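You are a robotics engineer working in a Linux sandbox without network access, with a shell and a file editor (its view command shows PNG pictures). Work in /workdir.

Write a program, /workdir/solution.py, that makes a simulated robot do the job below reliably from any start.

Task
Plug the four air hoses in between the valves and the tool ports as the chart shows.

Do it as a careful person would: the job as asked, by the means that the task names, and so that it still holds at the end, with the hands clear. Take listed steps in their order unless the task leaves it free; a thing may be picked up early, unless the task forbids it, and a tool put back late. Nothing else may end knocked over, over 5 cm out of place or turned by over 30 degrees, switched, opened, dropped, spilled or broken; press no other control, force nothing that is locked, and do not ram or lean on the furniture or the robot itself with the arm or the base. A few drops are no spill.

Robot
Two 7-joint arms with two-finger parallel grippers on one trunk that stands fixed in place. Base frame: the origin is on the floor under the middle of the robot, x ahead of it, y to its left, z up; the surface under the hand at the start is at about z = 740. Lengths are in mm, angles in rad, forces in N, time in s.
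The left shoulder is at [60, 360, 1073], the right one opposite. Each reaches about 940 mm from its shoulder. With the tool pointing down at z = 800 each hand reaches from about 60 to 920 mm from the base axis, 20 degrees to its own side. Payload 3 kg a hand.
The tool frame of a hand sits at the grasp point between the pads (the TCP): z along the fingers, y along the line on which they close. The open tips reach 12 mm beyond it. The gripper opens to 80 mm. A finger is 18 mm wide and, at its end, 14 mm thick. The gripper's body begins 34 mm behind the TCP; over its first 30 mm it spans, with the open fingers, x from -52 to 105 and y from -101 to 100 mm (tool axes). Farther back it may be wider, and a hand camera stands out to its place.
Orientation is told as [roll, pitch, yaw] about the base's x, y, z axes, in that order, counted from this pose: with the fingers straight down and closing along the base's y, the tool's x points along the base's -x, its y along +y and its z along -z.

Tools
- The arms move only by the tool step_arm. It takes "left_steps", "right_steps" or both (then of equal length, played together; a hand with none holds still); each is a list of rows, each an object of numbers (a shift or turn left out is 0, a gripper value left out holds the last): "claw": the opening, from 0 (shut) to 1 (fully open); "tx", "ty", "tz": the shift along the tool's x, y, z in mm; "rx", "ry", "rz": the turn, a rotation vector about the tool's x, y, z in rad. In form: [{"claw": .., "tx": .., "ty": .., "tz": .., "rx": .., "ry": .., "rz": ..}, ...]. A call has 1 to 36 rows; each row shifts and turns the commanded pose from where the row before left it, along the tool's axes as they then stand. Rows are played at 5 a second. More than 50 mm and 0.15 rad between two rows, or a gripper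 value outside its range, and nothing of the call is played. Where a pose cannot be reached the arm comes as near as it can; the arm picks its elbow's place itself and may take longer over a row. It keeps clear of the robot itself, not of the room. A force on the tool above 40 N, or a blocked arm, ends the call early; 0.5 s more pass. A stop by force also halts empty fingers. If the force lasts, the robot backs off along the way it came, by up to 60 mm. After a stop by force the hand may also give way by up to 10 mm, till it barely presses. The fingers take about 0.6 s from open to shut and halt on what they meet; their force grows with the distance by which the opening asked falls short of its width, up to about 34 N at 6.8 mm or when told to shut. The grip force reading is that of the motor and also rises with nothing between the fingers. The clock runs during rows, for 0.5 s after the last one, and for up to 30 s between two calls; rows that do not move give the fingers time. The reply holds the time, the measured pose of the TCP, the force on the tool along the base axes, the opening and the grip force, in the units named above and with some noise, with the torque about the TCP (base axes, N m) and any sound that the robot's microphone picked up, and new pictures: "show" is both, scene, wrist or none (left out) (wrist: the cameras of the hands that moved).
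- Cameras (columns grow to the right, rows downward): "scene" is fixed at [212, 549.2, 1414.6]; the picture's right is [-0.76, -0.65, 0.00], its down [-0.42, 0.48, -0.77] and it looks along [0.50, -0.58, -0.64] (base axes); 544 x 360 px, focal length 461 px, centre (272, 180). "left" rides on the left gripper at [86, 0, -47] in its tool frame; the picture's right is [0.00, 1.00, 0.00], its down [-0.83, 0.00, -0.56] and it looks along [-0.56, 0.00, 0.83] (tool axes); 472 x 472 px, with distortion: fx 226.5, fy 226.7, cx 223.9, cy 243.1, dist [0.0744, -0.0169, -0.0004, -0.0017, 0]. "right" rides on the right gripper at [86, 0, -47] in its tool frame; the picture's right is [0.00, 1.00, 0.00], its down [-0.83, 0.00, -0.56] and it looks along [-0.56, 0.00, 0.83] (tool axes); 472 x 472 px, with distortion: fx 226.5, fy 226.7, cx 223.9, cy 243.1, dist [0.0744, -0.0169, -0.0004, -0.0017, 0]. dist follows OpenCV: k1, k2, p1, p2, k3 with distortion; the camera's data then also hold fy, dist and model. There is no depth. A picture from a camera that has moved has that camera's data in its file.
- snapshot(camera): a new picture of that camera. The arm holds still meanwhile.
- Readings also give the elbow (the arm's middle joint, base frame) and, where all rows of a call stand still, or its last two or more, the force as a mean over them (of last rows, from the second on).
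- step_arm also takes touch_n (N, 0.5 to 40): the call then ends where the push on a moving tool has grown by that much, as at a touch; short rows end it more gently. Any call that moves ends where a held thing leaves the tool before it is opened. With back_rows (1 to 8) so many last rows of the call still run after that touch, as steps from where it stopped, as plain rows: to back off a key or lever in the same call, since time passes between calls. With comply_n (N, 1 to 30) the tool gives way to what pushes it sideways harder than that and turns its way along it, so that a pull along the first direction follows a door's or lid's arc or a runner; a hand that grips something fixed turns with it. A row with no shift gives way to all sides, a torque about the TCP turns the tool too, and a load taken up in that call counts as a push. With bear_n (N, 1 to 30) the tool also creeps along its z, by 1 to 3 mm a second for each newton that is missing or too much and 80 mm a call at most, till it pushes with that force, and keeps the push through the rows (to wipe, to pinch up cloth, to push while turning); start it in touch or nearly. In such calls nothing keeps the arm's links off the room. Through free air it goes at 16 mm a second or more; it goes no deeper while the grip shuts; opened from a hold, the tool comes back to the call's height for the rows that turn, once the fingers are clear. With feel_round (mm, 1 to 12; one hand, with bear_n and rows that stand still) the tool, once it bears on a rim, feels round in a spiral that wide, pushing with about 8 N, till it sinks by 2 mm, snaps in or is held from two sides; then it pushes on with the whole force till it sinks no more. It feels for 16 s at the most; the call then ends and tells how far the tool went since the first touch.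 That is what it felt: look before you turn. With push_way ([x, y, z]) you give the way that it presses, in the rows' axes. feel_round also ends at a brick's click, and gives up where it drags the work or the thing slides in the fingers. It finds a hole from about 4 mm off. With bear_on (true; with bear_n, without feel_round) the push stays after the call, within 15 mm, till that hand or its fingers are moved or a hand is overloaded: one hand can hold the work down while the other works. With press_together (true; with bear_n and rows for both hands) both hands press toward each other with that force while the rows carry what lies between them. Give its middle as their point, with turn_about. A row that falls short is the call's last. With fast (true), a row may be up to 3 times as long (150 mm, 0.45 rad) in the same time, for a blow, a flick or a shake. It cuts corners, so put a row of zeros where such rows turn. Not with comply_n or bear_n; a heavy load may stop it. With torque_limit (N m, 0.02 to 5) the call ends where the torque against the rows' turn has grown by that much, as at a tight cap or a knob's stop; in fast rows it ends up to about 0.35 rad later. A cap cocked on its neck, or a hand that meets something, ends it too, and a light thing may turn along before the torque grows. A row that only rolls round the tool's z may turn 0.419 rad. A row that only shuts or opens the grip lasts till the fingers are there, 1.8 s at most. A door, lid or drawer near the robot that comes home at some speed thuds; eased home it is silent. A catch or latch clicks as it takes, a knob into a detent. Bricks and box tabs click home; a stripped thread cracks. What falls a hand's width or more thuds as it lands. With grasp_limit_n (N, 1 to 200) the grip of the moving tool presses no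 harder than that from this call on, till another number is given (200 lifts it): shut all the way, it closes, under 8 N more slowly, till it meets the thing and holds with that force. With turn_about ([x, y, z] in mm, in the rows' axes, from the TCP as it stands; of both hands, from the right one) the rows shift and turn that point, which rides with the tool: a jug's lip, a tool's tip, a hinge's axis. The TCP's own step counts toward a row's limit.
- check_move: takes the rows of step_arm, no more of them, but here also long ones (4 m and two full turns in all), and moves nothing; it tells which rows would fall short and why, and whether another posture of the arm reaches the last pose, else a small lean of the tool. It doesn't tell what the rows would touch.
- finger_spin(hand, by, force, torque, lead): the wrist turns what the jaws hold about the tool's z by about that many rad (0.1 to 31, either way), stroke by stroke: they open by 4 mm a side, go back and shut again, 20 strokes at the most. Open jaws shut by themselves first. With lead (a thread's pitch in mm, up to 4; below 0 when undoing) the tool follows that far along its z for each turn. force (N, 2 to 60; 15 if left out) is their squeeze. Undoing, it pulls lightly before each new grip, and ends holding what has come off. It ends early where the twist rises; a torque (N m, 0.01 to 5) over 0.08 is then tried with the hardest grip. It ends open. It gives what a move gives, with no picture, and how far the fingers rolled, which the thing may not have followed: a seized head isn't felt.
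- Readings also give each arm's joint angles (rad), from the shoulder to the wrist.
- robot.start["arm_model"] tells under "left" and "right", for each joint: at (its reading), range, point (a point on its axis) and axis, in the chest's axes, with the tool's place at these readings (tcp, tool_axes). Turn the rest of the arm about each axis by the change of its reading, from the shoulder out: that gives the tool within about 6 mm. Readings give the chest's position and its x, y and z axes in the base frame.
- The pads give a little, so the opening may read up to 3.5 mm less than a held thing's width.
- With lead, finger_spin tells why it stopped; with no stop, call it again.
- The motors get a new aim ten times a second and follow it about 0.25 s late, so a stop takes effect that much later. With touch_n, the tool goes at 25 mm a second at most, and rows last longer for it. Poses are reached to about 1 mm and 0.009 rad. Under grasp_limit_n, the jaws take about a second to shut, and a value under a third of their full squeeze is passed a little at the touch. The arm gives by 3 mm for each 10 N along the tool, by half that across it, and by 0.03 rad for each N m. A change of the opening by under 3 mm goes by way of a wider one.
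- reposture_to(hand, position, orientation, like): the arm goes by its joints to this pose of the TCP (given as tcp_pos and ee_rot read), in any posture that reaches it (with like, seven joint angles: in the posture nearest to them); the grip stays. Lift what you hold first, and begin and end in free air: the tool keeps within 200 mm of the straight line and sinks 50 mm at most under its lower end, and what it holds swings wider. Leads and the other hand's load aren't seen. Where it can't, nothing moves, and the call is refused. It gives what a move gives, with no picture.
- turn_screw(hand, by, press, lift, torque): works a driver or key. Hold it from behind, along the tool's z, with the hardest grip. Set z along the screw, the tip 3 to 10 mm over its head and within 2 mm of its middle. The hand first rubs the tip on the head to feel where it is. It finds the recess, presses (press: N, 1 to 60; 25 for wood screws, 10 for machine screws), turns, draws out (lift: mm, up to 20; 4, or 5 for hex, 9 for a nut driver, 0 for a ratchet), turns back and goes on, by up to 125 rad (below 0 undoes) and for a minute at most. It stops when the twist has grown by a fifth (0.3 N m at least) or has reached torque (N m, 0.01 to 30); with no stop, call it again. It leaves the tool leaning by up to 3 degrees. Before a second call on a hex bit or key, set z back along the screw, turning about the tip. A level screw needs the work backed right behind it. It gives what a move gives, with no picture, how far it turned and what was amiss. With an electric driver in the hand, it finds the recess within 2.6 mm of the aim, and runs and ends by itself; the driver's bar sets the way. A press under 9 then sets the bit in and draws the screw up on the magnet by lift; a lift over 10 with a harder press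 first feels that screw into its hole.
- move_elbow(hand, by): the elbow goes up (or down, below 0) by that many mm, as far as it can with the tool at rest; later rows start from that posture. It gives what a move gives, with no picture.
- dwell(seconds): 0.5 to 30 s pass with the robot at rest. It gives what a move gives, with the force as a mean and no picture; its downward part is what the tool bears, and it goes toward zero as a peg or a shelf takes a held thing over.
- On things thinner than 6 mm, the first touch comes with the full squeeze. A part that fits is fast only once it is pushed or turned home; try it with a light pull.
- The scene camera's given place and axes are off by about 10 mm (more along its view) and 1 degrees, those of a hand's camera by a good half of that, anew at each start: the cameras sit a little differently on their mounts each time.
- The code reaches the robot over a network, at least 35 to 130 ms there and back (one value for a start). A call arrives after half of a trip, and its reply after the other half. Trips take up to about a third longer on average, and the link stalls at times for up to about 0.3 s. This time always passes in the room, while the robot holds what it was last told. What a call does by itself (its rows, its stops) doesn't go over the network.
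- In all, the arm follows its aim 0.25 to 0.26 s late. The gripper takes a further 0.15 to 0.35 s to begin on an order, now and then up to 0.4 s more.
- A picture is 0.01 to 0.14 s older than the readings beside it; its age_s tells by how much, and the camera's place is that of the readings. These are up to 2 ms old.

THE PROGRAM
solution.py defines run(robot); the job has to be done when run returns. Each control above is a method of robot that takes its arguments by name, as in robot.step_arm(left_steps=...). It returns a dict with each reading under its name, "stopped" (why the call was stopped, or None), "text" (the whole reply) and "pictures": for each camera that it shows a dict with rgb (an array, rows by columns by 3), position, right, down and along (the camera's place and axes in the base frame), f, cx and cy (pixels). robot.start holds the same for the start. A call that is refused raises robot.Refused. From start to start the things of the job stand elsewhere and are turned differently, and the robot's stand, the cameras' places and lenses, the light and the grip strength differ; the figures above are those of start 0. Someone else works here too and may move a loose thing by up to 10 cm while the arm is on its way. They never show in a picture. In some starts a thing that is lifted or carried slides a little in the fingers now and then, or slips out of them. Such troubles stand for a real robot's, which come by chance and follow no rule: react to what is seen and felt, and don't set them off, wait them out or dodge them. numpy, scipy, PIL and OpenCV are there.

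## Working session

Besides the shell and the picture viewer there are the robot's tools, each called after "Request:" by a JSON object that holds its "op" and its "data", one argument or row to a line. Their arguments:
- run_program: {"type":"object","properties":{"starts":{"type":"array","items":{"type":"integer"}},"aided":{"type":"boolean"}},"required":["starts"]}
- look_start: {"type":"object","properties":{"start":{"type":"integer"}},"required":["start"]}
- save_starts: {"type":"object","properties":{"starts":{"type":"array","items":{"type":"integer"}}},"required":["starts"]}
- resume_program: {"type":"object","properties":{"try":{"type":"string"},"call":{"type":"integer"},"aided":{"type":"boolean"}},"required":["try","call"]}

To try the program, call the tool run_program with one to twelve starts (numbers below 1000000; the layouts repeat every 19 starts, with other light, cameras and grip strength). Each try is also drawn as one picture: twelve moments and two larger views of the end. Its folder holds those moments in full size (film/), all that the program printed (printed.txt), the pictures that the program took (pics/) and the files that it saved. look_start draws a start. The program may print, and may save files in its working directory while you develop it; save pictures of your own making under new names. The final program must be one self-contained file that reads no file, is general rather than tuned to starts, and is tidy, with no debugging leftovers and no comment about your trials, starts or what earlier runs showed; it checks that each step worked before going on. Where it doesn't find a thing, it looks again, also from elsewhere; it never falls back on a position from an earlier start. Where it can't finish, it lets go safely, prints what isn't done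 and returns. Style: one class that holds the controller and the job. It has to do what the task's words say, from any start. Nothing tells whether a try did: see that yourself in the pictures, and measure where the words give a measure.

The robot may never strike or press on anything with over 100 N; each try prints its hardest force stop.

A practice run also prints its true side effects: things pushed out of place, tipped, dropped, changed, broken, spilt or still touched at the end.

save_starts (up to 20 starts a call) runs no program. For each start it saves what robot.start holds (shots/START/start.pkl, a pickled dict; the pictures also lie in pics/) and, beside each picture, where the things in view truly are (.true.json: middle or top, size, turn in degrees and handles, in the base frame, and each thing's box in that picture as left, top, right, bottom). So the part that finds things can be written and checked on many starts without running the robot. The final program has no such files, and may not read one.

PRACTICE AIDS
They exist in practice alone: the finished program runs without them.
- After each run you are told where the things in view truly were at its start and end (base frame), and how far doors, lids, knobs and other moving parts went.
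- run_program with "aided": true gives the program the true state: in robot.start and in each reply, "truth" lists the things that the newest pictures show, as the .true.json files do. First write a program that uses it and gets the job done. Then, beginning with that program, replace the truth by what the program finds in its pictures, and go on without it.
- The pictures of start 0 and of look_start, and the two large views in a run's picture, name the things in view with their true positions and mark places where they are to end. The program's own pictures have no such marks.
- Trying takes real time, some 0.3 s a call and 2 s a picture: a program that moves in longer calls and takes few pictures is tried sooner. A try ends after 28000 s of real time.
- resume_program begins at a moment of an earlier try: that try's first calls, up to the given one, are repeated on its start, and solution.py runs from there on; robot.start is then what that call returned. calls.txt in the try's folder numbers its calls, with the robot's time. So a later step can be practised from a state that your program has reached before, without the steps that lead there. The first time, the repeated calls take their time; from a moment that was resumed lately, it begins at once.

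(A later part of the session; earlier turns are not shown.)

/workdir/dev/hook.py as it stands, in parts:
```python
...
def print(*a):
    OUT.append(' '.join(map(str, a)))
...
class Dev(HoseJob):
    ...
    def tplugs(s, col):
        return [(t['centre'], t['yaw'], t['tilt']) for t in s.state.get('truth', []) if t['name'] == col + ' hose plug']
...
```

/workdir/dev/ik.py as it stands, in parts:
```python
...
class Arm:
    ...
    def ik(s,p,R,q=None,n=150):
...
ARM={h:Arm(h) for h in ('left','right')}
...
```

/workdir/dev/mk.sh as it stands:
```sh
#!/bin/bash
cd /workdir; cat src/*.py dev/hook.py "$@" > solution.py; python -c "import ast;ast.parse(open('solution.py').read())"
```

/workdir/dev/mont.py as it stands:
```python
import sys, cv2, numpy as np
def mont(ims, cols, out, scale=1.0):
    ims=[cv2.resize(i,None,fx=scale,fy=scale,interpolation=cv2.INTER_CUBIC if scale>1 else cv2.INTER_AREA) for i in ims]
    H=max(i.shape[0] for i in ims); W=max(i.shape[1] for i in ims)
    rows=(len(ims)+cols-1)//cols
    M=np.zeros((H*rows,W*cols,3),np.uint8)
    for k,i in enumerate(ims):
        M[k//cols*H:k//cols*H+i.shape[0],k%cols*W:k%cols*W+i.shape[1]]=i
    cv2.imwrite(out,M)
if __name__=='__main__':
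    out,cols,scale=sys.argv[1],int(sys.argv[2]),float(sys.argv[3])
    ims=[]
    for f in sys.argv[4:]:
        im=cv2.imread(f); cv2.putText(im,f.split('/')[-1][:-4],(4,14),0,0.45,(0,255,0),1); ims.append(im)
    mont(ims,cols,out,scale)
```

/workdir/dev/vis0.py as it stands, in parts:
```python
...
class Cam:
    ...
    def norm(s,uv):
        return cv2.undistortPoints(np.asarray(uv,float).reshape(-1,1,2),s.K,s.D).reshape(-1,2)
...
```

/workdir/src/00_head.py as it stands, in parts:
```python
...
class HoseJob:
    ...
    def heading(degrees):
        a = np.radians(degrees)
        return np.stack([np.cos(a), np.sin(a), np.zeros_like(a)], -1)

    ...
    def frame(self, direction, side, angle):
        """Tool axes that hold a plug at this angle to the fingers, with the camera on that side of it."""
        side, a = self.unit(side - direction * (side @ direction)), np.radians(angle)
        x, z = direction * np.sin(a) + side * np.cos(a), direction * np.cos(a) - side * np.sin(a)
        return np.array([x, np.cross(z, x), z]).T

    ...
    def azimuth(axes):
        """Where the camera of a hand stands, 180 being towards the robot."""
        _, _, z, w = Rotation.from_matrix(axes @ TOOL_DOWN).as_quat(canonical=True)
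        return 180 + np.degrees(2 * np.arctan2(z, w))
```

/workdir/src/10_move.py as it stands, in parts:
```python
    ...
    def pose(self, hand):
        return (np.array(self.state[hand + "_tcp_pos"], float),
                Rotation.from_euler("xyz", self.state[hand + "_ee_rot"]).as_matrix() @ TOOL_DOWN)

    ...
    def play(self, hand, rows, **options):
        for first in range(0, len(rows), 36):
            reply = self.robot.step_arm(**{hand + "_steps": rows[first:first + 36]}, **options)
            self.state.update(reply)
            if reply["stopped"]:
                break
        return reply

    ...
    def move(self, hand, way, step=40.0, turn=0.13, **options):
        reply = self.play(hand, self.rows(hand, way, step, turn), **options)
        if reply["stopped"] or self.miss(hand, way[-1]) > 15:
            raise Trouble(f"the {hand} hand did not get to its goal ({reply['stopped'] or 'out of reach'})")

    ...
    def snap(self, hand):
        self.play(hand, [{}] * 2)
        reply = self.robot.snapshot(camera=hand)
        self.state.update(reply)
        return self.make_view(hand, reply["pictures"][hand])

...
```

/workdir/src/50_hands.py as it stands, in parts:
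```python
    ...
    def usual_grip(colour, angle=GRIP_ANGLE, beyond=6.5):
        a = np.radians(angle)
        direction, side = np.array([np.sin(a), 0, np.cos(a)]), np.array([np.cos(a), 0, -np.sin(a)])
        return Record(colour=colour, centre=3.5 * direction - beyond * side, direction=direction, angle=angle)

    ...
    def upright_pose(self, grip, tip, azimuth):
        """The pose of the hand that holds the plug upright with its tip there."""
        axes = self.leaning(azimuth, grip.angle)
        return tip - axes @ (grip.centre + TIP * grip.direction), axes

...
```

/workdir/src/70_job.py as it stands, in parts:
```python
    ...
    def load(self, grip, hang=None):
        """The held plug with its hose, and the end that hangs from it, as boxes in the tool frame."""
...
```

```bash
cd /workdir; cat > dev/o.sh <<'EOF'
#!/bin/bash
# o.sh RUN FROM TO : digest of out.txt between robot times
awk -v a=${2:-0} -v b=${3:-99999} '{ if (match($0,/^\[[0-9]+\]/)) t=substr($0,2,RLENGTH-2)+0; if (t>=a && t<=b) print }' /workdir/runs/$1/out.txt | grep -vE "${4:-zzzz}" | sed 's/prior mid \[[^]]*\] [0-9]* //; s/; the commanded.*//; s/it sank and bears again.*/sank/; s/the force on the tool changed by as much as was asked/touch/; s/\.0\b//g; s/  */ /g' | cut -c1-170
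EOF
chmod +x dev/o.sh; echo S4; dev/o.sh 019_start4 280 999 "bear_n': 4|plan|scan|raising" | head -60; echo S2;  dev/o.sh 019_start2 560 999 "bear_n|scan|held" ; echo S9; dev/o.sh 019_start9 80 999 "bear_n|scan|held"
```

```text
S4
[283] take right black [ 613.1 -318.5 754.7] az 180 tilt 42 w 36 angle 48 behind 0 cost 0.8
[307] held #33 w=15.1 fit [ 6.6 1.1 16.7] 49 s=0.32 true mid [ 7.1 -0.2 16. ] tilt 3
[308] hang #34 [-61.3 -10. -68.1] [([585, -251, 854], -91, 13), ([572, -319, 923], -88, 3)]
[317] hang #35 [-60.2 -7.2 -66.4] [([711, -47, 856], -30, 13), ([763, -92, 924], -28, 3)]
[323] plug_in right black ('port', 2) 240
[324] held #36 w=15.1 fit [ 6.9 0.8 16.9] 48 s=0.33 true mid [ 7.2 -0.1 15.8] tilt 3
[333] right {'bear_n': 5, 'feel_round': 5} [758.8 -94.9 818.3] F [1.3, 0.7, 0.8] sank
[335] right {'bear_n': 27} [759.9 -95.1 811.7] F [-3.6, -1.1, 25.2] snap 
[338] SEATED black ('port', 2)
[344] == second black call 216
[354] free #[37, 38, 39] [719.3 -52. 786.7] [0.06, 0.01, -1] 0.71 [([719, -52, 788], -29, 5), ([764, -88, 796], -28, 1)]
[354] take right black [722.2 -49. 804.1] az 221 tilt 35 w 36 angle 48 behind 0 cost 1
[369] held #41 w=14.4 fit [ 0.5 -0.3 21.2] 42 s=0.29 true mid [-1. -0.1 21.4] tilt 6
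[372] held #42 w=14.4 fit [ 1. 0.1 20.6] 38 s=0.35 true mid [-1.3 -0.4 21.8] tilt 9
[376] plug_in right black ('valve', 3) 250
[377] held #43 w=14.4 fit [ 7.8 1.5 17.6] 50 s=0.26 true mid [-0.8 -0.7 21.5] tilt 8
[400] right {'bear_n': 5, 'feel_round': 5} [ 655.1 -143.4 808.3] F [-1.6, 2.3, 6.2] 
[402] right {'bear_n': 27} [ 655.6 -142.8 800.8] F [-5.3, 3.7, 27] 
[406] held #44 w=0 fit [30.1 -0.7 9.3] 105 s=0.29 true mid [-12.6 -18.3 109. ] tilt 6
[428] right {'bear_n': 5, 'feel_round': 5} [ 652.6 -141.5 800.6] F [-3.7, 1.9, 6.6] 
[431] right {'bear_n': 27} [ 652.4 -142.6 800.3] F [-9.7, -0.3, 27.8] 
[436] held #45 w=0 fit [ 7.1 -0.7 29. ] 49 s=0.17 true mid [ -4. -21.8 109.1] tilt 6
[458] right {'bear_n': 5, 'feel_round': 5} [ 650.8 -146.5 800.9] F [3.2, 2.8, 3.6] 
[462] right {'bear_n': 27} [ 650.5 -146.2 800.9] F [-4, 2.3, 27.7] 
[466] held #46 w=0 fit [12.5 0.4 24.2] 36 s=0.22 true mid [-26. -19.9 111.1] tilt 6
[482] right {'bear_n': 5, 'feel_round': 5} [ 646.3 -142.9 800.9] F [0.4, 0.4, 0.9] the force on the tool passed its limit at 40 N (the readings are from after the
[484] right {'bear_n': 27} [ 646.2 -143.2 800.8] F [-5.7, 0.9, 28.5] 
Trying again: the black plug did not go into its socket
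[487] RECOVER {'left': 26.9, 'right': 0}
[492] == second black call 279
[501] free #[47, 48, 49] [702.3 -65.5 772.2] [0.11, -0.01, -0.99] 0.75 [([702, -66, 774], -24, 6), ([764, -89, 796], -27, 1)]
[501] take right black [697.2 -70. 810.9] az 263 tilt 49 w 36 angle 48 behind 22 cost 0.1
[529] stood [array([722.8, -61.7, 801.3])]
[529] == second black call 306
[538] free #[51, 52, 53] [718.9 -74.7 786.7] [0.1, -0.12, -0.99] 0.73 [([718, -76, 788], -28, 9), ([764, -89, 796], -27, 1)]
[538] take right black [714.9 -78.8 804. ] az 253 tilt 44 w 36 angle 48 behind 0 cost 0
[552] held #55 w=15.2 fit [ 6.5 1. 16.4] 44 s=0.33 true mid [ 8.2 -0.2 14.8] tilt 8
[555] held #56 w=15.2 fit [11.5 0.3 13.5] 52 s=0.30 true mid [ 8.1 0.3 15.2] tilt 1
[558] right {} [ 651.2 -146.3 851.5] F [0.5, -0.2, -0.1] : the held thing left the tool
Trying again: the right hand did not get to its goal (stopped in row 10 (right hand): the held thing left the tool
[558] RECOVER {'left': 26.9, 'right': 0}
[562] == second black call 336
[572] free #[57, 58, 59] [698.8 -55. 762.9] [0.09, -0.06, -0.99] 0.62 [([699, -55, 764], -29, 6), ([763, -88, 796], -27, 2)]
[572] take right black [693.3 -56.9 814.8] az 262 tilt 46 w 36 angle 48 behind 35 cost 3.6
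[603] stood [array([722.4, -56.2, 801.3])]
[603] == second black call 364
[612] free #[61, 62, 63] [743. -58.9 786.6] [0.22, -0.1, -0.97] 0.68 [([743, -59, 788], -29, 14), ([764, -88, 796], -27, 1)]
[612] take right black [728.2 -57.3 836.7] az 236 tilt 53 w 36 angle 48 behind 35 cost 0
[644] stood [array([ 784.8, -134.1, 801.3])]
[644] == second black call 392
[653] free #[65, 66, 67] [730.8 -85.3 786.4] [0.19, -0.24, -0.95] 0.77 [([731, -86, 788], -28, 18), ([764, -88, 796], -25, 1)]
[653] take right black [720.6 -80. 824. ] az 246 tilt 44 w 36 angle 48 behind 22 cost 0
[683] stood [array([ 722. , -124.2, 801.3])]
[683] == second black call 420
[692] free #[69, 70, 71] [ 720.7 -111.4 785.7] [0.15, -0.41, -0.9] 0.75 [([721, -112, 787], -26, 26), ([764, -88, 796], -25, 0)]
[692] take right black [ 718.9 -110.3 803.7] az 280 tilt 23 w 36 angle 48 behind 0 cost 0
[707] held #73 w=15.3 fit [ 6.4 -1.2 17. ] 45 s=0.45 true mid [ 9. -0.4 15.1] tilt 26
[711] held #74 w=15.5 fit [ 8.4 -1.2 15.9] 48 s=0.45 true mid [ 8.2 0.1 15.4] tilt 1
[714] plug_in right black ('valve', 3) 280
[715] held #75 w=15.5 fit [ 8.8 -0.5 15.7] 48 s=0.42 true mid [ 8.2 0.1 15.6] tilt 1
S2
[566] free #[57, 58, 59] [ 642.6 -118.4 788.2] [-0.04, 0.14, -0.99] 0.69 [([652, -80, 796], -99, 1), ([643, -119, 788], -100, 9)]
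[566] take right yellow [ 645.4 -126.9 804. ] az 290 tilt 56 w 36 angle 48 behind 0 cost 2.2
[570] take left yellow [ 645.4 -126.9 804. ] az 290 tilt 56 w 36 angle 48 behind 0 cost 2.2
[579] take left yellow [ 639.6 -125. 839.9] az 166 tilt 45 w 36 angle 48 behind 35 cost 0.5
[612] stood [array([606.2, -74.5, 815.9])]
[612] == second yellow call 446
Trying again: the free end of the yellow hose was not found
[637] RECOVER {'left': 26.7, 'right': 35.7}
[637] == second yellow call 468
[650] free #[64, 65, 66] [634.3 -76. 785.1] [-0.05, 0.53, -0.85] 0.49 [([652, -80, 796], -99, 1), ([633, -77, 785], -97, 33)]
[650] take left yellow [631.4 -96.5 818.5] az 165 tilt 52 w 36 angle 48 behind 22 cost 0.5
[690] stood [array([ 609. , -139.2, 815.9])]
[690] == second yellow call 512
[715] free #[68, 69, 70] [ 612.4 -138.7 800.8] [-0.32, 0.01, -0.95] 0.72 [([652, -80, 796], -99, 1), ([612, -140, 802], -98, 17)]
[715] take right yellow [ 612. -136.6 818.9] az 162 tilt 31 w 36 angle 48 behind 0 cost 0
[741] right {} [ 724.3 -219. 850.9] F [-1, 0.4, -0.5] : the arm was blocked
Trying again: the right hand did not get to its goal (stopped in row 28 (right hand): the arm was blocked
[741] RECOVER {'left': 27, 'right': 15.4}
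[755] stood [array([ 663.2, -161.7, 801.3])]
[759] == second yellow call 551
[768] free #[74, 75] [ 659.5 -157.4 788.6] [0.15, -0.05, -0.99] 0.67 [([652, -80, 796], -99, 0), ([660, -157, 788], -95, 8)]
[768] take right yellow [ 655.8 -163. 805.6] az 264 tilt 47 w 36 angle 48 behind 0 cost 0
Trying again: the right hand did not get to its goal (out of reach)
[786] RECOVER {'left': 27, 'right': 15}
 ~~~~~~~~~~~~^^
 File "solution.py", line 1344, in recover
 if s.troubles > LIMIT: raise RuntimeError('too many')
 ^^^^^^^^^^^^^^^^^^^^^^^^^^^^^^
RuntimeError: too many

real 617 calls 318 checks 184 views 78
S9
[95] plan blue [55. 5.] 0.9 ('valve', 0) 160 [634. -8.9 764.3] right 190 7s
[95] take right blue [ 622.3 -296.5 755.4] az 160 tilt 41 w 36 angle 48 behind 0 cost 0
[115] raising 822 48
[124] hang #17 [ 28.5 -11.2 -29.1] [([587, -304, 890], -113, 20), ([583, -283, 921], -112, 1)]
[124] plan blue [ 28.5 -11.2 -29.1] 2.2 ('valve', 0) 160 [634. -8.9 764.3] right 190 4s
[135] hang #18 [ 29.2 -17.2 -29.4] [([636, 0, 853], -113, 20), ([631, 22, 884], -111, 2)]
[141] plug_in right blue ('valve', 0) 160
[157] SEATED blue ('valve', 0)
[163] == second blue call 108
[174] free #[20, 21, 22] [661.9 19.9 784.5] [-0.25, -0.53, -0.81] 0.57 [([662, 21, 785], -120, 36), ([653, 40, 798], -112, 2)]
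[174] take left blue [666.8 41.5 817. ] az 196 tilt 58 w 36 angle 65 behind 22 cost 1.8
[199] left {'touch_n': 6} [646. 51.1 833. ] F [-3.1, 0.2, 4.5] touch
Trying again: the hand touched something on its way to the blue plug
[199] RECOVER {'left': 35.9, 'right': 26.6}
[203] == second blue call 134
[226] free #[24, 25, 26] [662.4 19.8 783.8] [-0.24, -0.59, -0.77] 0.49 [([662, 21, 784], -120, 40), ([653, 40, 798], -111, 2)]
[226] take right blue [677.4 46.7 826. ] az 273 tilt 60 w 36 angle 85 behind 35 cost 1.4
Trying again: the fingers missed the blue plug
[245] RECOVER {'left': 35.8, 'right': 0.2}
[249] right {'touch_n': 10} [683.7 37.4 828.3] F [1.6, 0.3, 0.3] touch
[249] == second blue call 162
Trying again: the free end of the blue hose was not found
[263] RECOVER {'left': 35.8, 'right': 26.7}
 ~~~~~~~~~~~~^^
 File "solution.py", line 1344, in recover
 if s.troubles > LIMIT: raise RuntimeError('too many')
 ^^^^^^^^^^^^^^^^^^^^^^^^^^^^^^
RuntimeError: too many

real 194 calls 95 checks 39 views 31
```

```bash
cd /workdir
cp -r src src_S; grep -h "hang #" runs/019_start*/out.txt | sed 's/\.0\b//g; s/  */ /g' | awk 'NR%2==1' | cut -c1-130; grep -n "122\.\|123\.\|124\.\|125\." runs/019_start9/calls.txt | head; ls runs/019_start9/pics | grep scene; cat dev/ik.py; python - <<'EOF'
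import sys; sys.path.insert(0,'dev')
from mont import *
import pickle,glob
L=pickle.load(open('runs/019_start9/log.pkl','rb'))['log']
ims=[np.ascontiguousarray(L[i]['pic']['rgb'][::-1,::-1,::-1]) for i in (17,20,21)]
L=pickle.load(open('runs/019_start2/log.pkl','rb'))['log']
ims+=[np.ascontiguousarray(L[i]['pic']['rgb'][::-1,::-1,::-1]) for i in (57,)]
mont(ims,4,'tmp/m.png',0.8)
EOF
```

```text
[198] hang #23 [ 63.8 -13.3 -66.5] [([584, -383, 925], -53, 2), ([635, -430, 856], -51, 13)]
[360] hang #38 [-59.1 8.6 -76.8] [([598, -444, 846], -99, 11), ([599, -508, 922], -104, 1)]
[495] hang #52 [ 63.6 -15.6 -66.5] [([622, 159, 923], -55, 2), ([672, 111, 855], -52, 14)]
[642] hang #66 [ 65.7 -5.9 -68.8] [([631, 374, 922], -116, 1), ([606, 309, 852], -115, 14)]
[157] hang #20 [-59.9 -10.7 -66.8] [([636, -389, 850], -127, 13), ([584, -435, 920], -122, 4)]
[337] hang #37 [-63.2 -11.3 -64. ] [([602, -268, 861], -110, 14), ([574, -328, 925], -109, 1)]
[504] hang #54 [ 63.7 -9.3 -69.6] [([576, 167, 921], -67, 1), ([610, 106, 851], -66, 14)]
[122] hang #17 [-44.3 17.1 -58.8] [([565, -283, 861], -59, 13), ([600, -322, 920], -59, 3)]
[308] hang #34 [-61.3 -10. -68.1] [([585, -251, 854], -91, 13), ([572, -319, 923], -88, 3)]
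[812] hang #83 [ 35.4 -12.9 -39. ] [([576, 312, 923], -109, 2), ([574, 268, 882], -106, 16)]
[124] hang #17 [ 28.5 -11.2 -29.1] [([587, -304, 890], -113, 20), ([583, -283, 921], -112, 1)]
88:88 122.9 s step_arm
89:89 123.0 s snapshot
90:90 124.2 s step_arm
91:91 124.3 s snapshot
000_scene.json
000_scene.png
117_scene.json
117_scene.png
157_scene.json
157_scene.png
188_scene.json
188_scene.png
204_scene.json
204_scene.png
205_scene.json
205_scene.png
import sys; sys.path.insert(0,'/workdir/dev')
from base import *
S=pickle.load(open('/workdir/shots/0/start.pkl','rb'))
class Arm:
    def __init__(s,h):
        m=S['arm_model'][h]; s.at=np.array(m['at']); s.rng=np.array(m['range']); s.pt=np.array(m['point'])+[0,0,1073]; s.ax=np.array(m['axis']); s.ax/=np.linalg.norm(s.ax,axis=1)[:,None]
        s.tcp=np.array(m['tcp'])+[0,0,1073]; s.R=np.array(m['tool_axes']).T
    def fk(s,q):
        R=np.eye(3); t=np.zeros(3); P=[];A=[]
        Rs=Rot.from_rotvec(s.ax*(q-s.at)[:,None]).as_matrix()
        for i in range(7):
            P.append(R@s.pt[i]+t); A.append(R@s.ax[i]); t=t+R@(s.pt[i]-Rs[i]@s.pt[i]); R=R@Rs[i]
        return R@s.tcp+t,R@s.R,np.array(P),np.array(A)
    def ik(s,p,R,q=None,n=150):
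        q=s.at.copy() if q is None else q.copy(); lo,hi=s.rng.T.copy(); lo[3]=0.5
        for i in range(n):
            t,Q,P,A=s.fk(q); e=np.r_[(p-t)/300,Rot.from_matrix(R@Q.T).as_rotvec()]
            if np.linalg.norm(e)<1e-3: break
            J=np.vstack([np.cross(A,t-P).T/300,A.T]); w=np.ones(7)
            for _ in range(2):
                dq=w*((J*w).T@np.linalg.solve((J*w)@(J*w).T+1e-3*np.eye(6),e))
                w[((q<=lo+1e-6)&(dq<0))|((q>=hi-1e-6)&(dq>0))]=0
            q=np.clip(q+dq*min(1,0.2/abs(dq).max()),lo,hi)
        return q,np.linalg.norm(e)<3e-3
ARM={h:Arm(h) for h in ('left','right')}
if __name__=='__main__':
    socks=dict(V1=(652,40),V2=(652,-20),V3=(652,-80),V4=(652,-140),P1=(765,65),P2=(765,-11),P3=(765,-88),P4=(765,-164))
    for h,azs in (('left',range(70,221,15)),('right',range(290,139,-15))):
        print(h,' '.join(f'{a:10d}' for a in azs))
        for n,(x,y) in socks.items():
            out=[]
            for a in azs:
                q,ok=ARM[h].ik(np.array([x,y,813.]),frame([0,0,-1],az(a),48))
                out.append(f'{q[3]:4.1f},{q[5]:5.2f}' if ok else '    --    ')
            print(n,'  ',' '.join(out))
```

View /workdir/tmp/m.png

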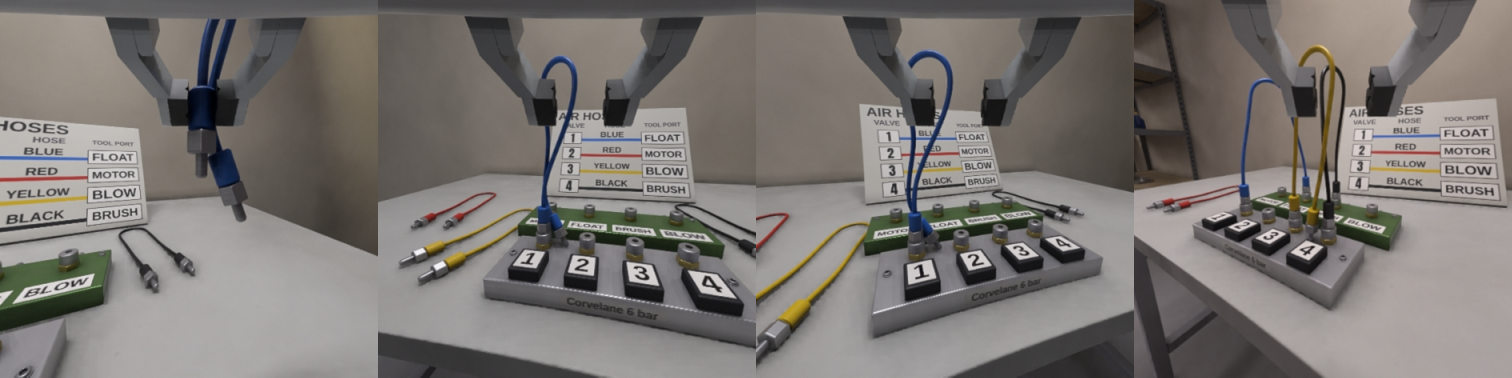

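```bash
cd /workdir && cat > dev/x3.py <<'EOF'

def run(robot):
    s = Dev(robot); h = 'right'; g = s.usual_grip('blue')
    def rep(tag):
        s.state.update(robot.snapshot(camera='scene')); T = s.tplugs('blue'); p, R = s.pose(h)
        if len(T) < 2: s.snap(h); T = s.tplugs('blue')
        T = sorted(T, key=lambda t: np.linalg.norm(t[0] - p)); a = s.azimuth(R)
        d = np.array(T[-1][0]) - T[0][0]
        builtins.print(tag, np.round([d @ s.heading(az + 90), d @ s.heading(az), d[2]]), T[-1][2], end=' | ')
    az = 250; tip = np.array([640., -300, 950])
    s.move(h, [s.upright_pose(g, tip, az)], step=20, turn=0.1); rep('a'); 
    for roll in (10, 20, 10, 0, 10, 20, 30, 45, 20, 10, 0):
        p, R = s.upright_pose(g, tip, az); T = Rotation.from_rotvec(np.radians(roll) * s.heading(az)).as_matrix()
        s.move(h, [(tip + T @ (p - tip), T @ R)], step=20, turn=0.06); rep(f'r{roll}'); s.play(h, [{}] * 8); rep('')
        builtins.print()
EOF
dev/mk.sh dev/x3.py
```

```text
(no output)
```

Request:
{"op": "resume_program", "data": {
  "try": "runs/019_start9",
  "call": 91,
  "aided": true
}}

```text
start 9: the program crashed; ended at 128 s after 1 calls; force stops 0; side effects: ah blue b is still touched; picture: runs/020_start9/film.png
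truly, at the start (base frame, mm): blue air hose middle [710.0, -335.0, 744.0]; blue hose plug middle [626.0, -237.0, 748.0], turned -110.0 degrees; blue hose plug middle [607.0, -290.0, 748.0], turned -110.0 degrees; red air hose middle [845.0, 304.0, 744.0]; red hose plug middle [721.0, 311.0, 748.0], turned -80.0 degrees; red hose plug middle [730.0, 256.0, 748.0], turned -80.0 degrees; yellow air hose middle [738.0, 153.0, 744.0]; yellow hose plug middle [632.0, 212.0, 748.0], turned -112.0 degrees; yellow hose plug middle [612.0, 160.0, 748.0], turned -112.0 degrees; black air hose middle [852.0, -259.0, 744.0]; black hose plug middle [728.0, -263.0, 748.0], turned -75.0 degrees; black hose plug middle [742.0, -317.0, 748.0], turned -75.0 degrees
truly, at the end (base frame, mm): blue air hose middle [660.0, -300.0, 1063.0]; blue hose plug middle [653.0, -297.0, 933.0], turned -37.0 degrees; blue hose plug middle [632.0, -296.0, 965.0], turned -36.0 degrees; red air hose middle [845.0, 304.0, 744.0]; red hose plug middle [721.0, 311.0, 748.0], turned -80.0 degrees; red hose plug middle [730.0, 256.0, 748.0], turned -80.0 degrees; yellow air hose middle [738.0, 153.0, 744.0]; yellow hose plug middle [632.0, 212.0, 748.0], turned -112.0 degrees; yellow hose plug middle [612.0, 160.0, 748.0], turned -112.0 degrees; black air hose middle [852.0, -259.0, 744.0]; black hose plug middle [728.0, -263.0, 748.0], turned -75.0 degrees; black hose plug middle [742.0, -317.0, 748.0], turned -75.0 degrees
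Traceback (most recent call last):
  File "solution.py", line 1332, in run
    s.move(h, [s.upright_pose(g, tip, az)], step=20, turn=0.1); rep('a');
    ~~~~~~^^^^^^^^^^^^^^^^^^^^^^^^^^^^^^^^^^^^^^^^^^^^^^^^^^^^
  File "solution.py", line 230, in move
    raise Trouble(f"the {hand} hand did not get to its goal ({reply['stopped'] or 'out of reach'})")
<run_path>.Trouble: the right hand did not get to its goal (out of reach)
```

```bash
cd /workdir && python dev/ik.py; python - <<'EOF'
import sys; sys.path.insert(0,'dev')
from ik import *
np.set_printoptions(precision=2,suppress=True,linewidth=200)
a=ARM['right']; print(a.rng.T); print(a.pt, a.tcp)
for h,pts,azs in (('right',[(640,-300,980),(700,-300,980),(760,-300,980),(700,-300,880),(700,-300,1100),(700,200,920),(700,-60,1080)],range(290,139,-15)),('left',[(640,-260,900),(700,-260,900),(700,-260,1000),(700,-60,1080)],range(70,221,15))):
    print(h,' '*12,' '.join(f'{a:10d}' for a in azs))
    for P in pts:
        out=[]
        for z in azs:
            q,ok=ARM[h].ik(np.array(P,float),frame([0,0,-1],az(z),48))
            out.append(f'{q[3]:4.1f},{q[5]:5.2f}' if ok else '    --    ')
        print(str(P).ljust(18),' '.join(out))
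EOF
```

```text
left         70         85        100        115        130        145        160        175        190        205        220
V1     1.6, 0.93  1.8, 0.68  1.9, 0.38  2.0,-0.14  2.1,-0.41  2.1,-0.57  2.1,-0.58  1.9, 0.72  1.9,-0.06  1.9, 0.33  1.8, 0.61
V2     1.6, 0.87  1.7, 0.58  1.8, 0.22  1.9,-0.17  2.0,-0.40  2.0,-0.53  1.9,-0.49  1.8,-0.28  1.8, 0.19  1.7, 0.52  1.6, 0.78
V3     1.4, 0.82  1.6, 0.50  1.7, 0.13  1.8,-0.17  1.8,-0.37  1.8,-0.45  1.8,-0.36  1.7, 0.05  1.6, 0.50  1.5, 0.74  1.4, 0.96
V4     1.3, 0.80  1.5, 0.46  1.6, 0.12  1.7,-0.14  1.7,-0.31  1.6,-0.34  1.6,-0.18  1.5, 0.26  1.4, 0.60  1.3, 0.88  1.0, 1.17
P1     1.0, 1.19  1.3, 0.86  1.5, 0.52  1.6, 0.16  1.7,-0.13  1.7,-0.32  1.7,-0.38  1.7,-0.26  1.6, 0.10  1.5, 0.47  1.4, 0.77
P2     0.7, 1.20  1.2, 0.81  1.4, 0.45  1.5, 0.12  1.6,-0.12  1.6,-0.27  1.5,-0.27  1.5,-0.07  1.4, 0.29  1.3, 0.62  1.1, 0.93
P3        --      0.9, 0.83  1.2, 0.45  1.3, 0.15  1.3,-0.06  1.3,-0.16  1.3,-0.10  1.3, 0.15  1.2, 0.48  1.0, 0.80     --    
P4        --         --      0.7, 0.57  1.0, 0.25  1.0, 0.06  1.0, 0.01  1.0, 0.13  0.9, 0.39  0.6, 0.75     --         --    
right        290        275        260        245        230        215        200        185        170        155        140
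V1     1.5, 0.82  1.7, 0.53  1.8, 0.20  1.9,-0.17  1.9,-0.39  1.9,-0.49  1.9,-0.41  1.9,-0.20  1.7, 0.27  1.7, 0.59  1.5, 0.84
V2     1.6, 0.87  1.8, 0.60  1.9, 0.30  2.0,-0.15  2.0,-0.41  2.1,-0.55  2.1,-0.52  2.0,-0.35  1.9, 0.02  1.8, 0.39  1.7, 0.67
V3     1.7, 0.93  1.8, 0.69  1.9, 0.42  2.0,-0.02  2.1,-0.41  2.2,-0.58     --      2.1,-0.47  2.0,-0.21  2.0, 0.20  1.9, 0.51
V4     1.7, 0.99  1.9, 0.77  2.0, 0.54  2.0, 0.24  2.2,-0.40     --         --      2.2,-0.57  2.1,-0.39  2.1, 0.01  2.0, 0.36
P1        --      1.0, 0.81  1.2, 0.45  1.4, 0.14  1.4,-0.09  1.4,-0.20  1.4,-0.16  1.4, 0.03  1.3, 0.35  1.1, 0.70  0.8, 1.07
P2     0.8, 1.17  1.2, 0.80  1.4, 0.47  1.5, 0.14  1.6,-0.13  1.6,-0.28  1.6,-0.30  1.6,-0.16  1.5, 0.14  1.4, 0.50  1.2, 0.83
P3     1.0, 1.18  1.3, 0.85  1.5, 0.54  1.6, 0.19  1.7,-0.12  1.8,-0.32  1.8,-0.39  1.8,-0.30  1.7,-0.07  1.6, 0.32  1.5, 0.66
P4     1.1, 1.23  1.4, 0.93  1.6, 0.63  1.7, 0.30  1.8,-0.07  1.9,-0.31  1.9,-0.44  1.9,-0.41  1.8,-0.23  1.7, 0.12  1.6, 0.50
[[-2.86 -1.73 -2.86  0.1  -2.86 -0.58 -3.65]
 [ 2.86  1.73  2.86  3.04  2.86  3.12  2.08]]
[[  60.  -360.  1073. ]
 [  60.  -360.  1073. ]
 [  68.7 -359.4 1388.9]
 [ 151.  -354.6 1386.6]
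 [ 517.8 -333.1 1247.8]
 [ 517.8 -333.1 1247.8]
 [ 605.7 -327.9 1140.8]] [ 605.7 -327.9 1040.8]
right                     290        275        260        245        230        215        200        185        170        155        140
(640, -300, 980)    1.8, 1.44  2.0, 1.25  2.1, 1.05  2.2, 0.83  2.3, 0.60  2.3, 0.36  2.2, 0.12  2.5,-0.41  2.3, 0.22  2.3, 0.39  2.3, 0.63
(700, -300, 980)    1.5, 1.49  1.7, 1.27  1.9, 1.05  2.0, 0.82  2.1, 0.57  2.1, 0.31  2.1,-0.43  2.3,-0.34  2.0, 0.02  2.1, 0.32  2.1, 0.59
(760, -300, 980)    1.1, 1.58  1.4, 1.32  1.6, 1.07  1.8, 0.81  1.9, 0.54  1.9, 0.22  2.0,-0.17  2.1,-0.25  2.0,-0.17  1.9, 0.23  1.9, 0.54
(700, -300, 880)    1.5, 1.34  1.7, 1.12  1.9, 0.91  2.0, 0.68  2.0, 0.42  2.0,-0.00  2.3,-0.47  2.3,-0.54  2.3,-0.48  2.1, 0.79  2.1, 0.23
(700, -300, 1100)   1.4, 1.69  1.6, 1.46  1.8, 1.22  1.9, 0.97  2.1, 0.70  2.1, 0.43  2.2, 0.15  2.3,-0.05  2.2, 0.17  2.1, 0.44  2.1, 0.72
(700, 200, 920)        --      1.0, 0.73  1.2, 0.40  1.4, 0.14  1.4,-0.00  1.4, 0.00  1.3, 0.17  1.2, 0.47  1.1, 0.79  0.7, 1.15     --    
(700, -60, 1080)    1.4, 1.35  1.6, 1.10  1.8, 0.83  1.9, 0.56  2.0, 0.28  2.0, 0.03  2.0, 0.00  2.0, 0.25  1.9, 0.54  1.8, 0.82  1.6, 1.09
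left                      70         85        100        115        130        145        160        175        190        205        220
(640, -260, 900)    0.8, 0.94  1.1, 0.56  1.3, 0.26  1.4, 0.05  1.4,-0.03  1.3, 0.05  1.3, 0.30  1.2, 0.61  0.9, 0.93     --         --    
(700, -260, 900)       --         --      0.9, 0.48  1.0, 0.23  1.1, 0.12  1.0, 0.16  1.0, 0.36  0.8, 0.66     --         --         --    
(700, -260, 1000)      --         --      0.9, 0.58  1.1, 0.34  1.1, 0.24  1.1, 0.28  1.0, 0.48  0.8, 0.76     --         --         --    
(700, -60, 1080)    1.2, 1.28  1.4, 0.98  1.6, 0.69  1.7, 0.40  1.8, 0.15  1.8, 0.06  1.8, 0.19  1.7, 0.45  1.6, 0.74  1.4, 1.02  1.2, 1.31
```

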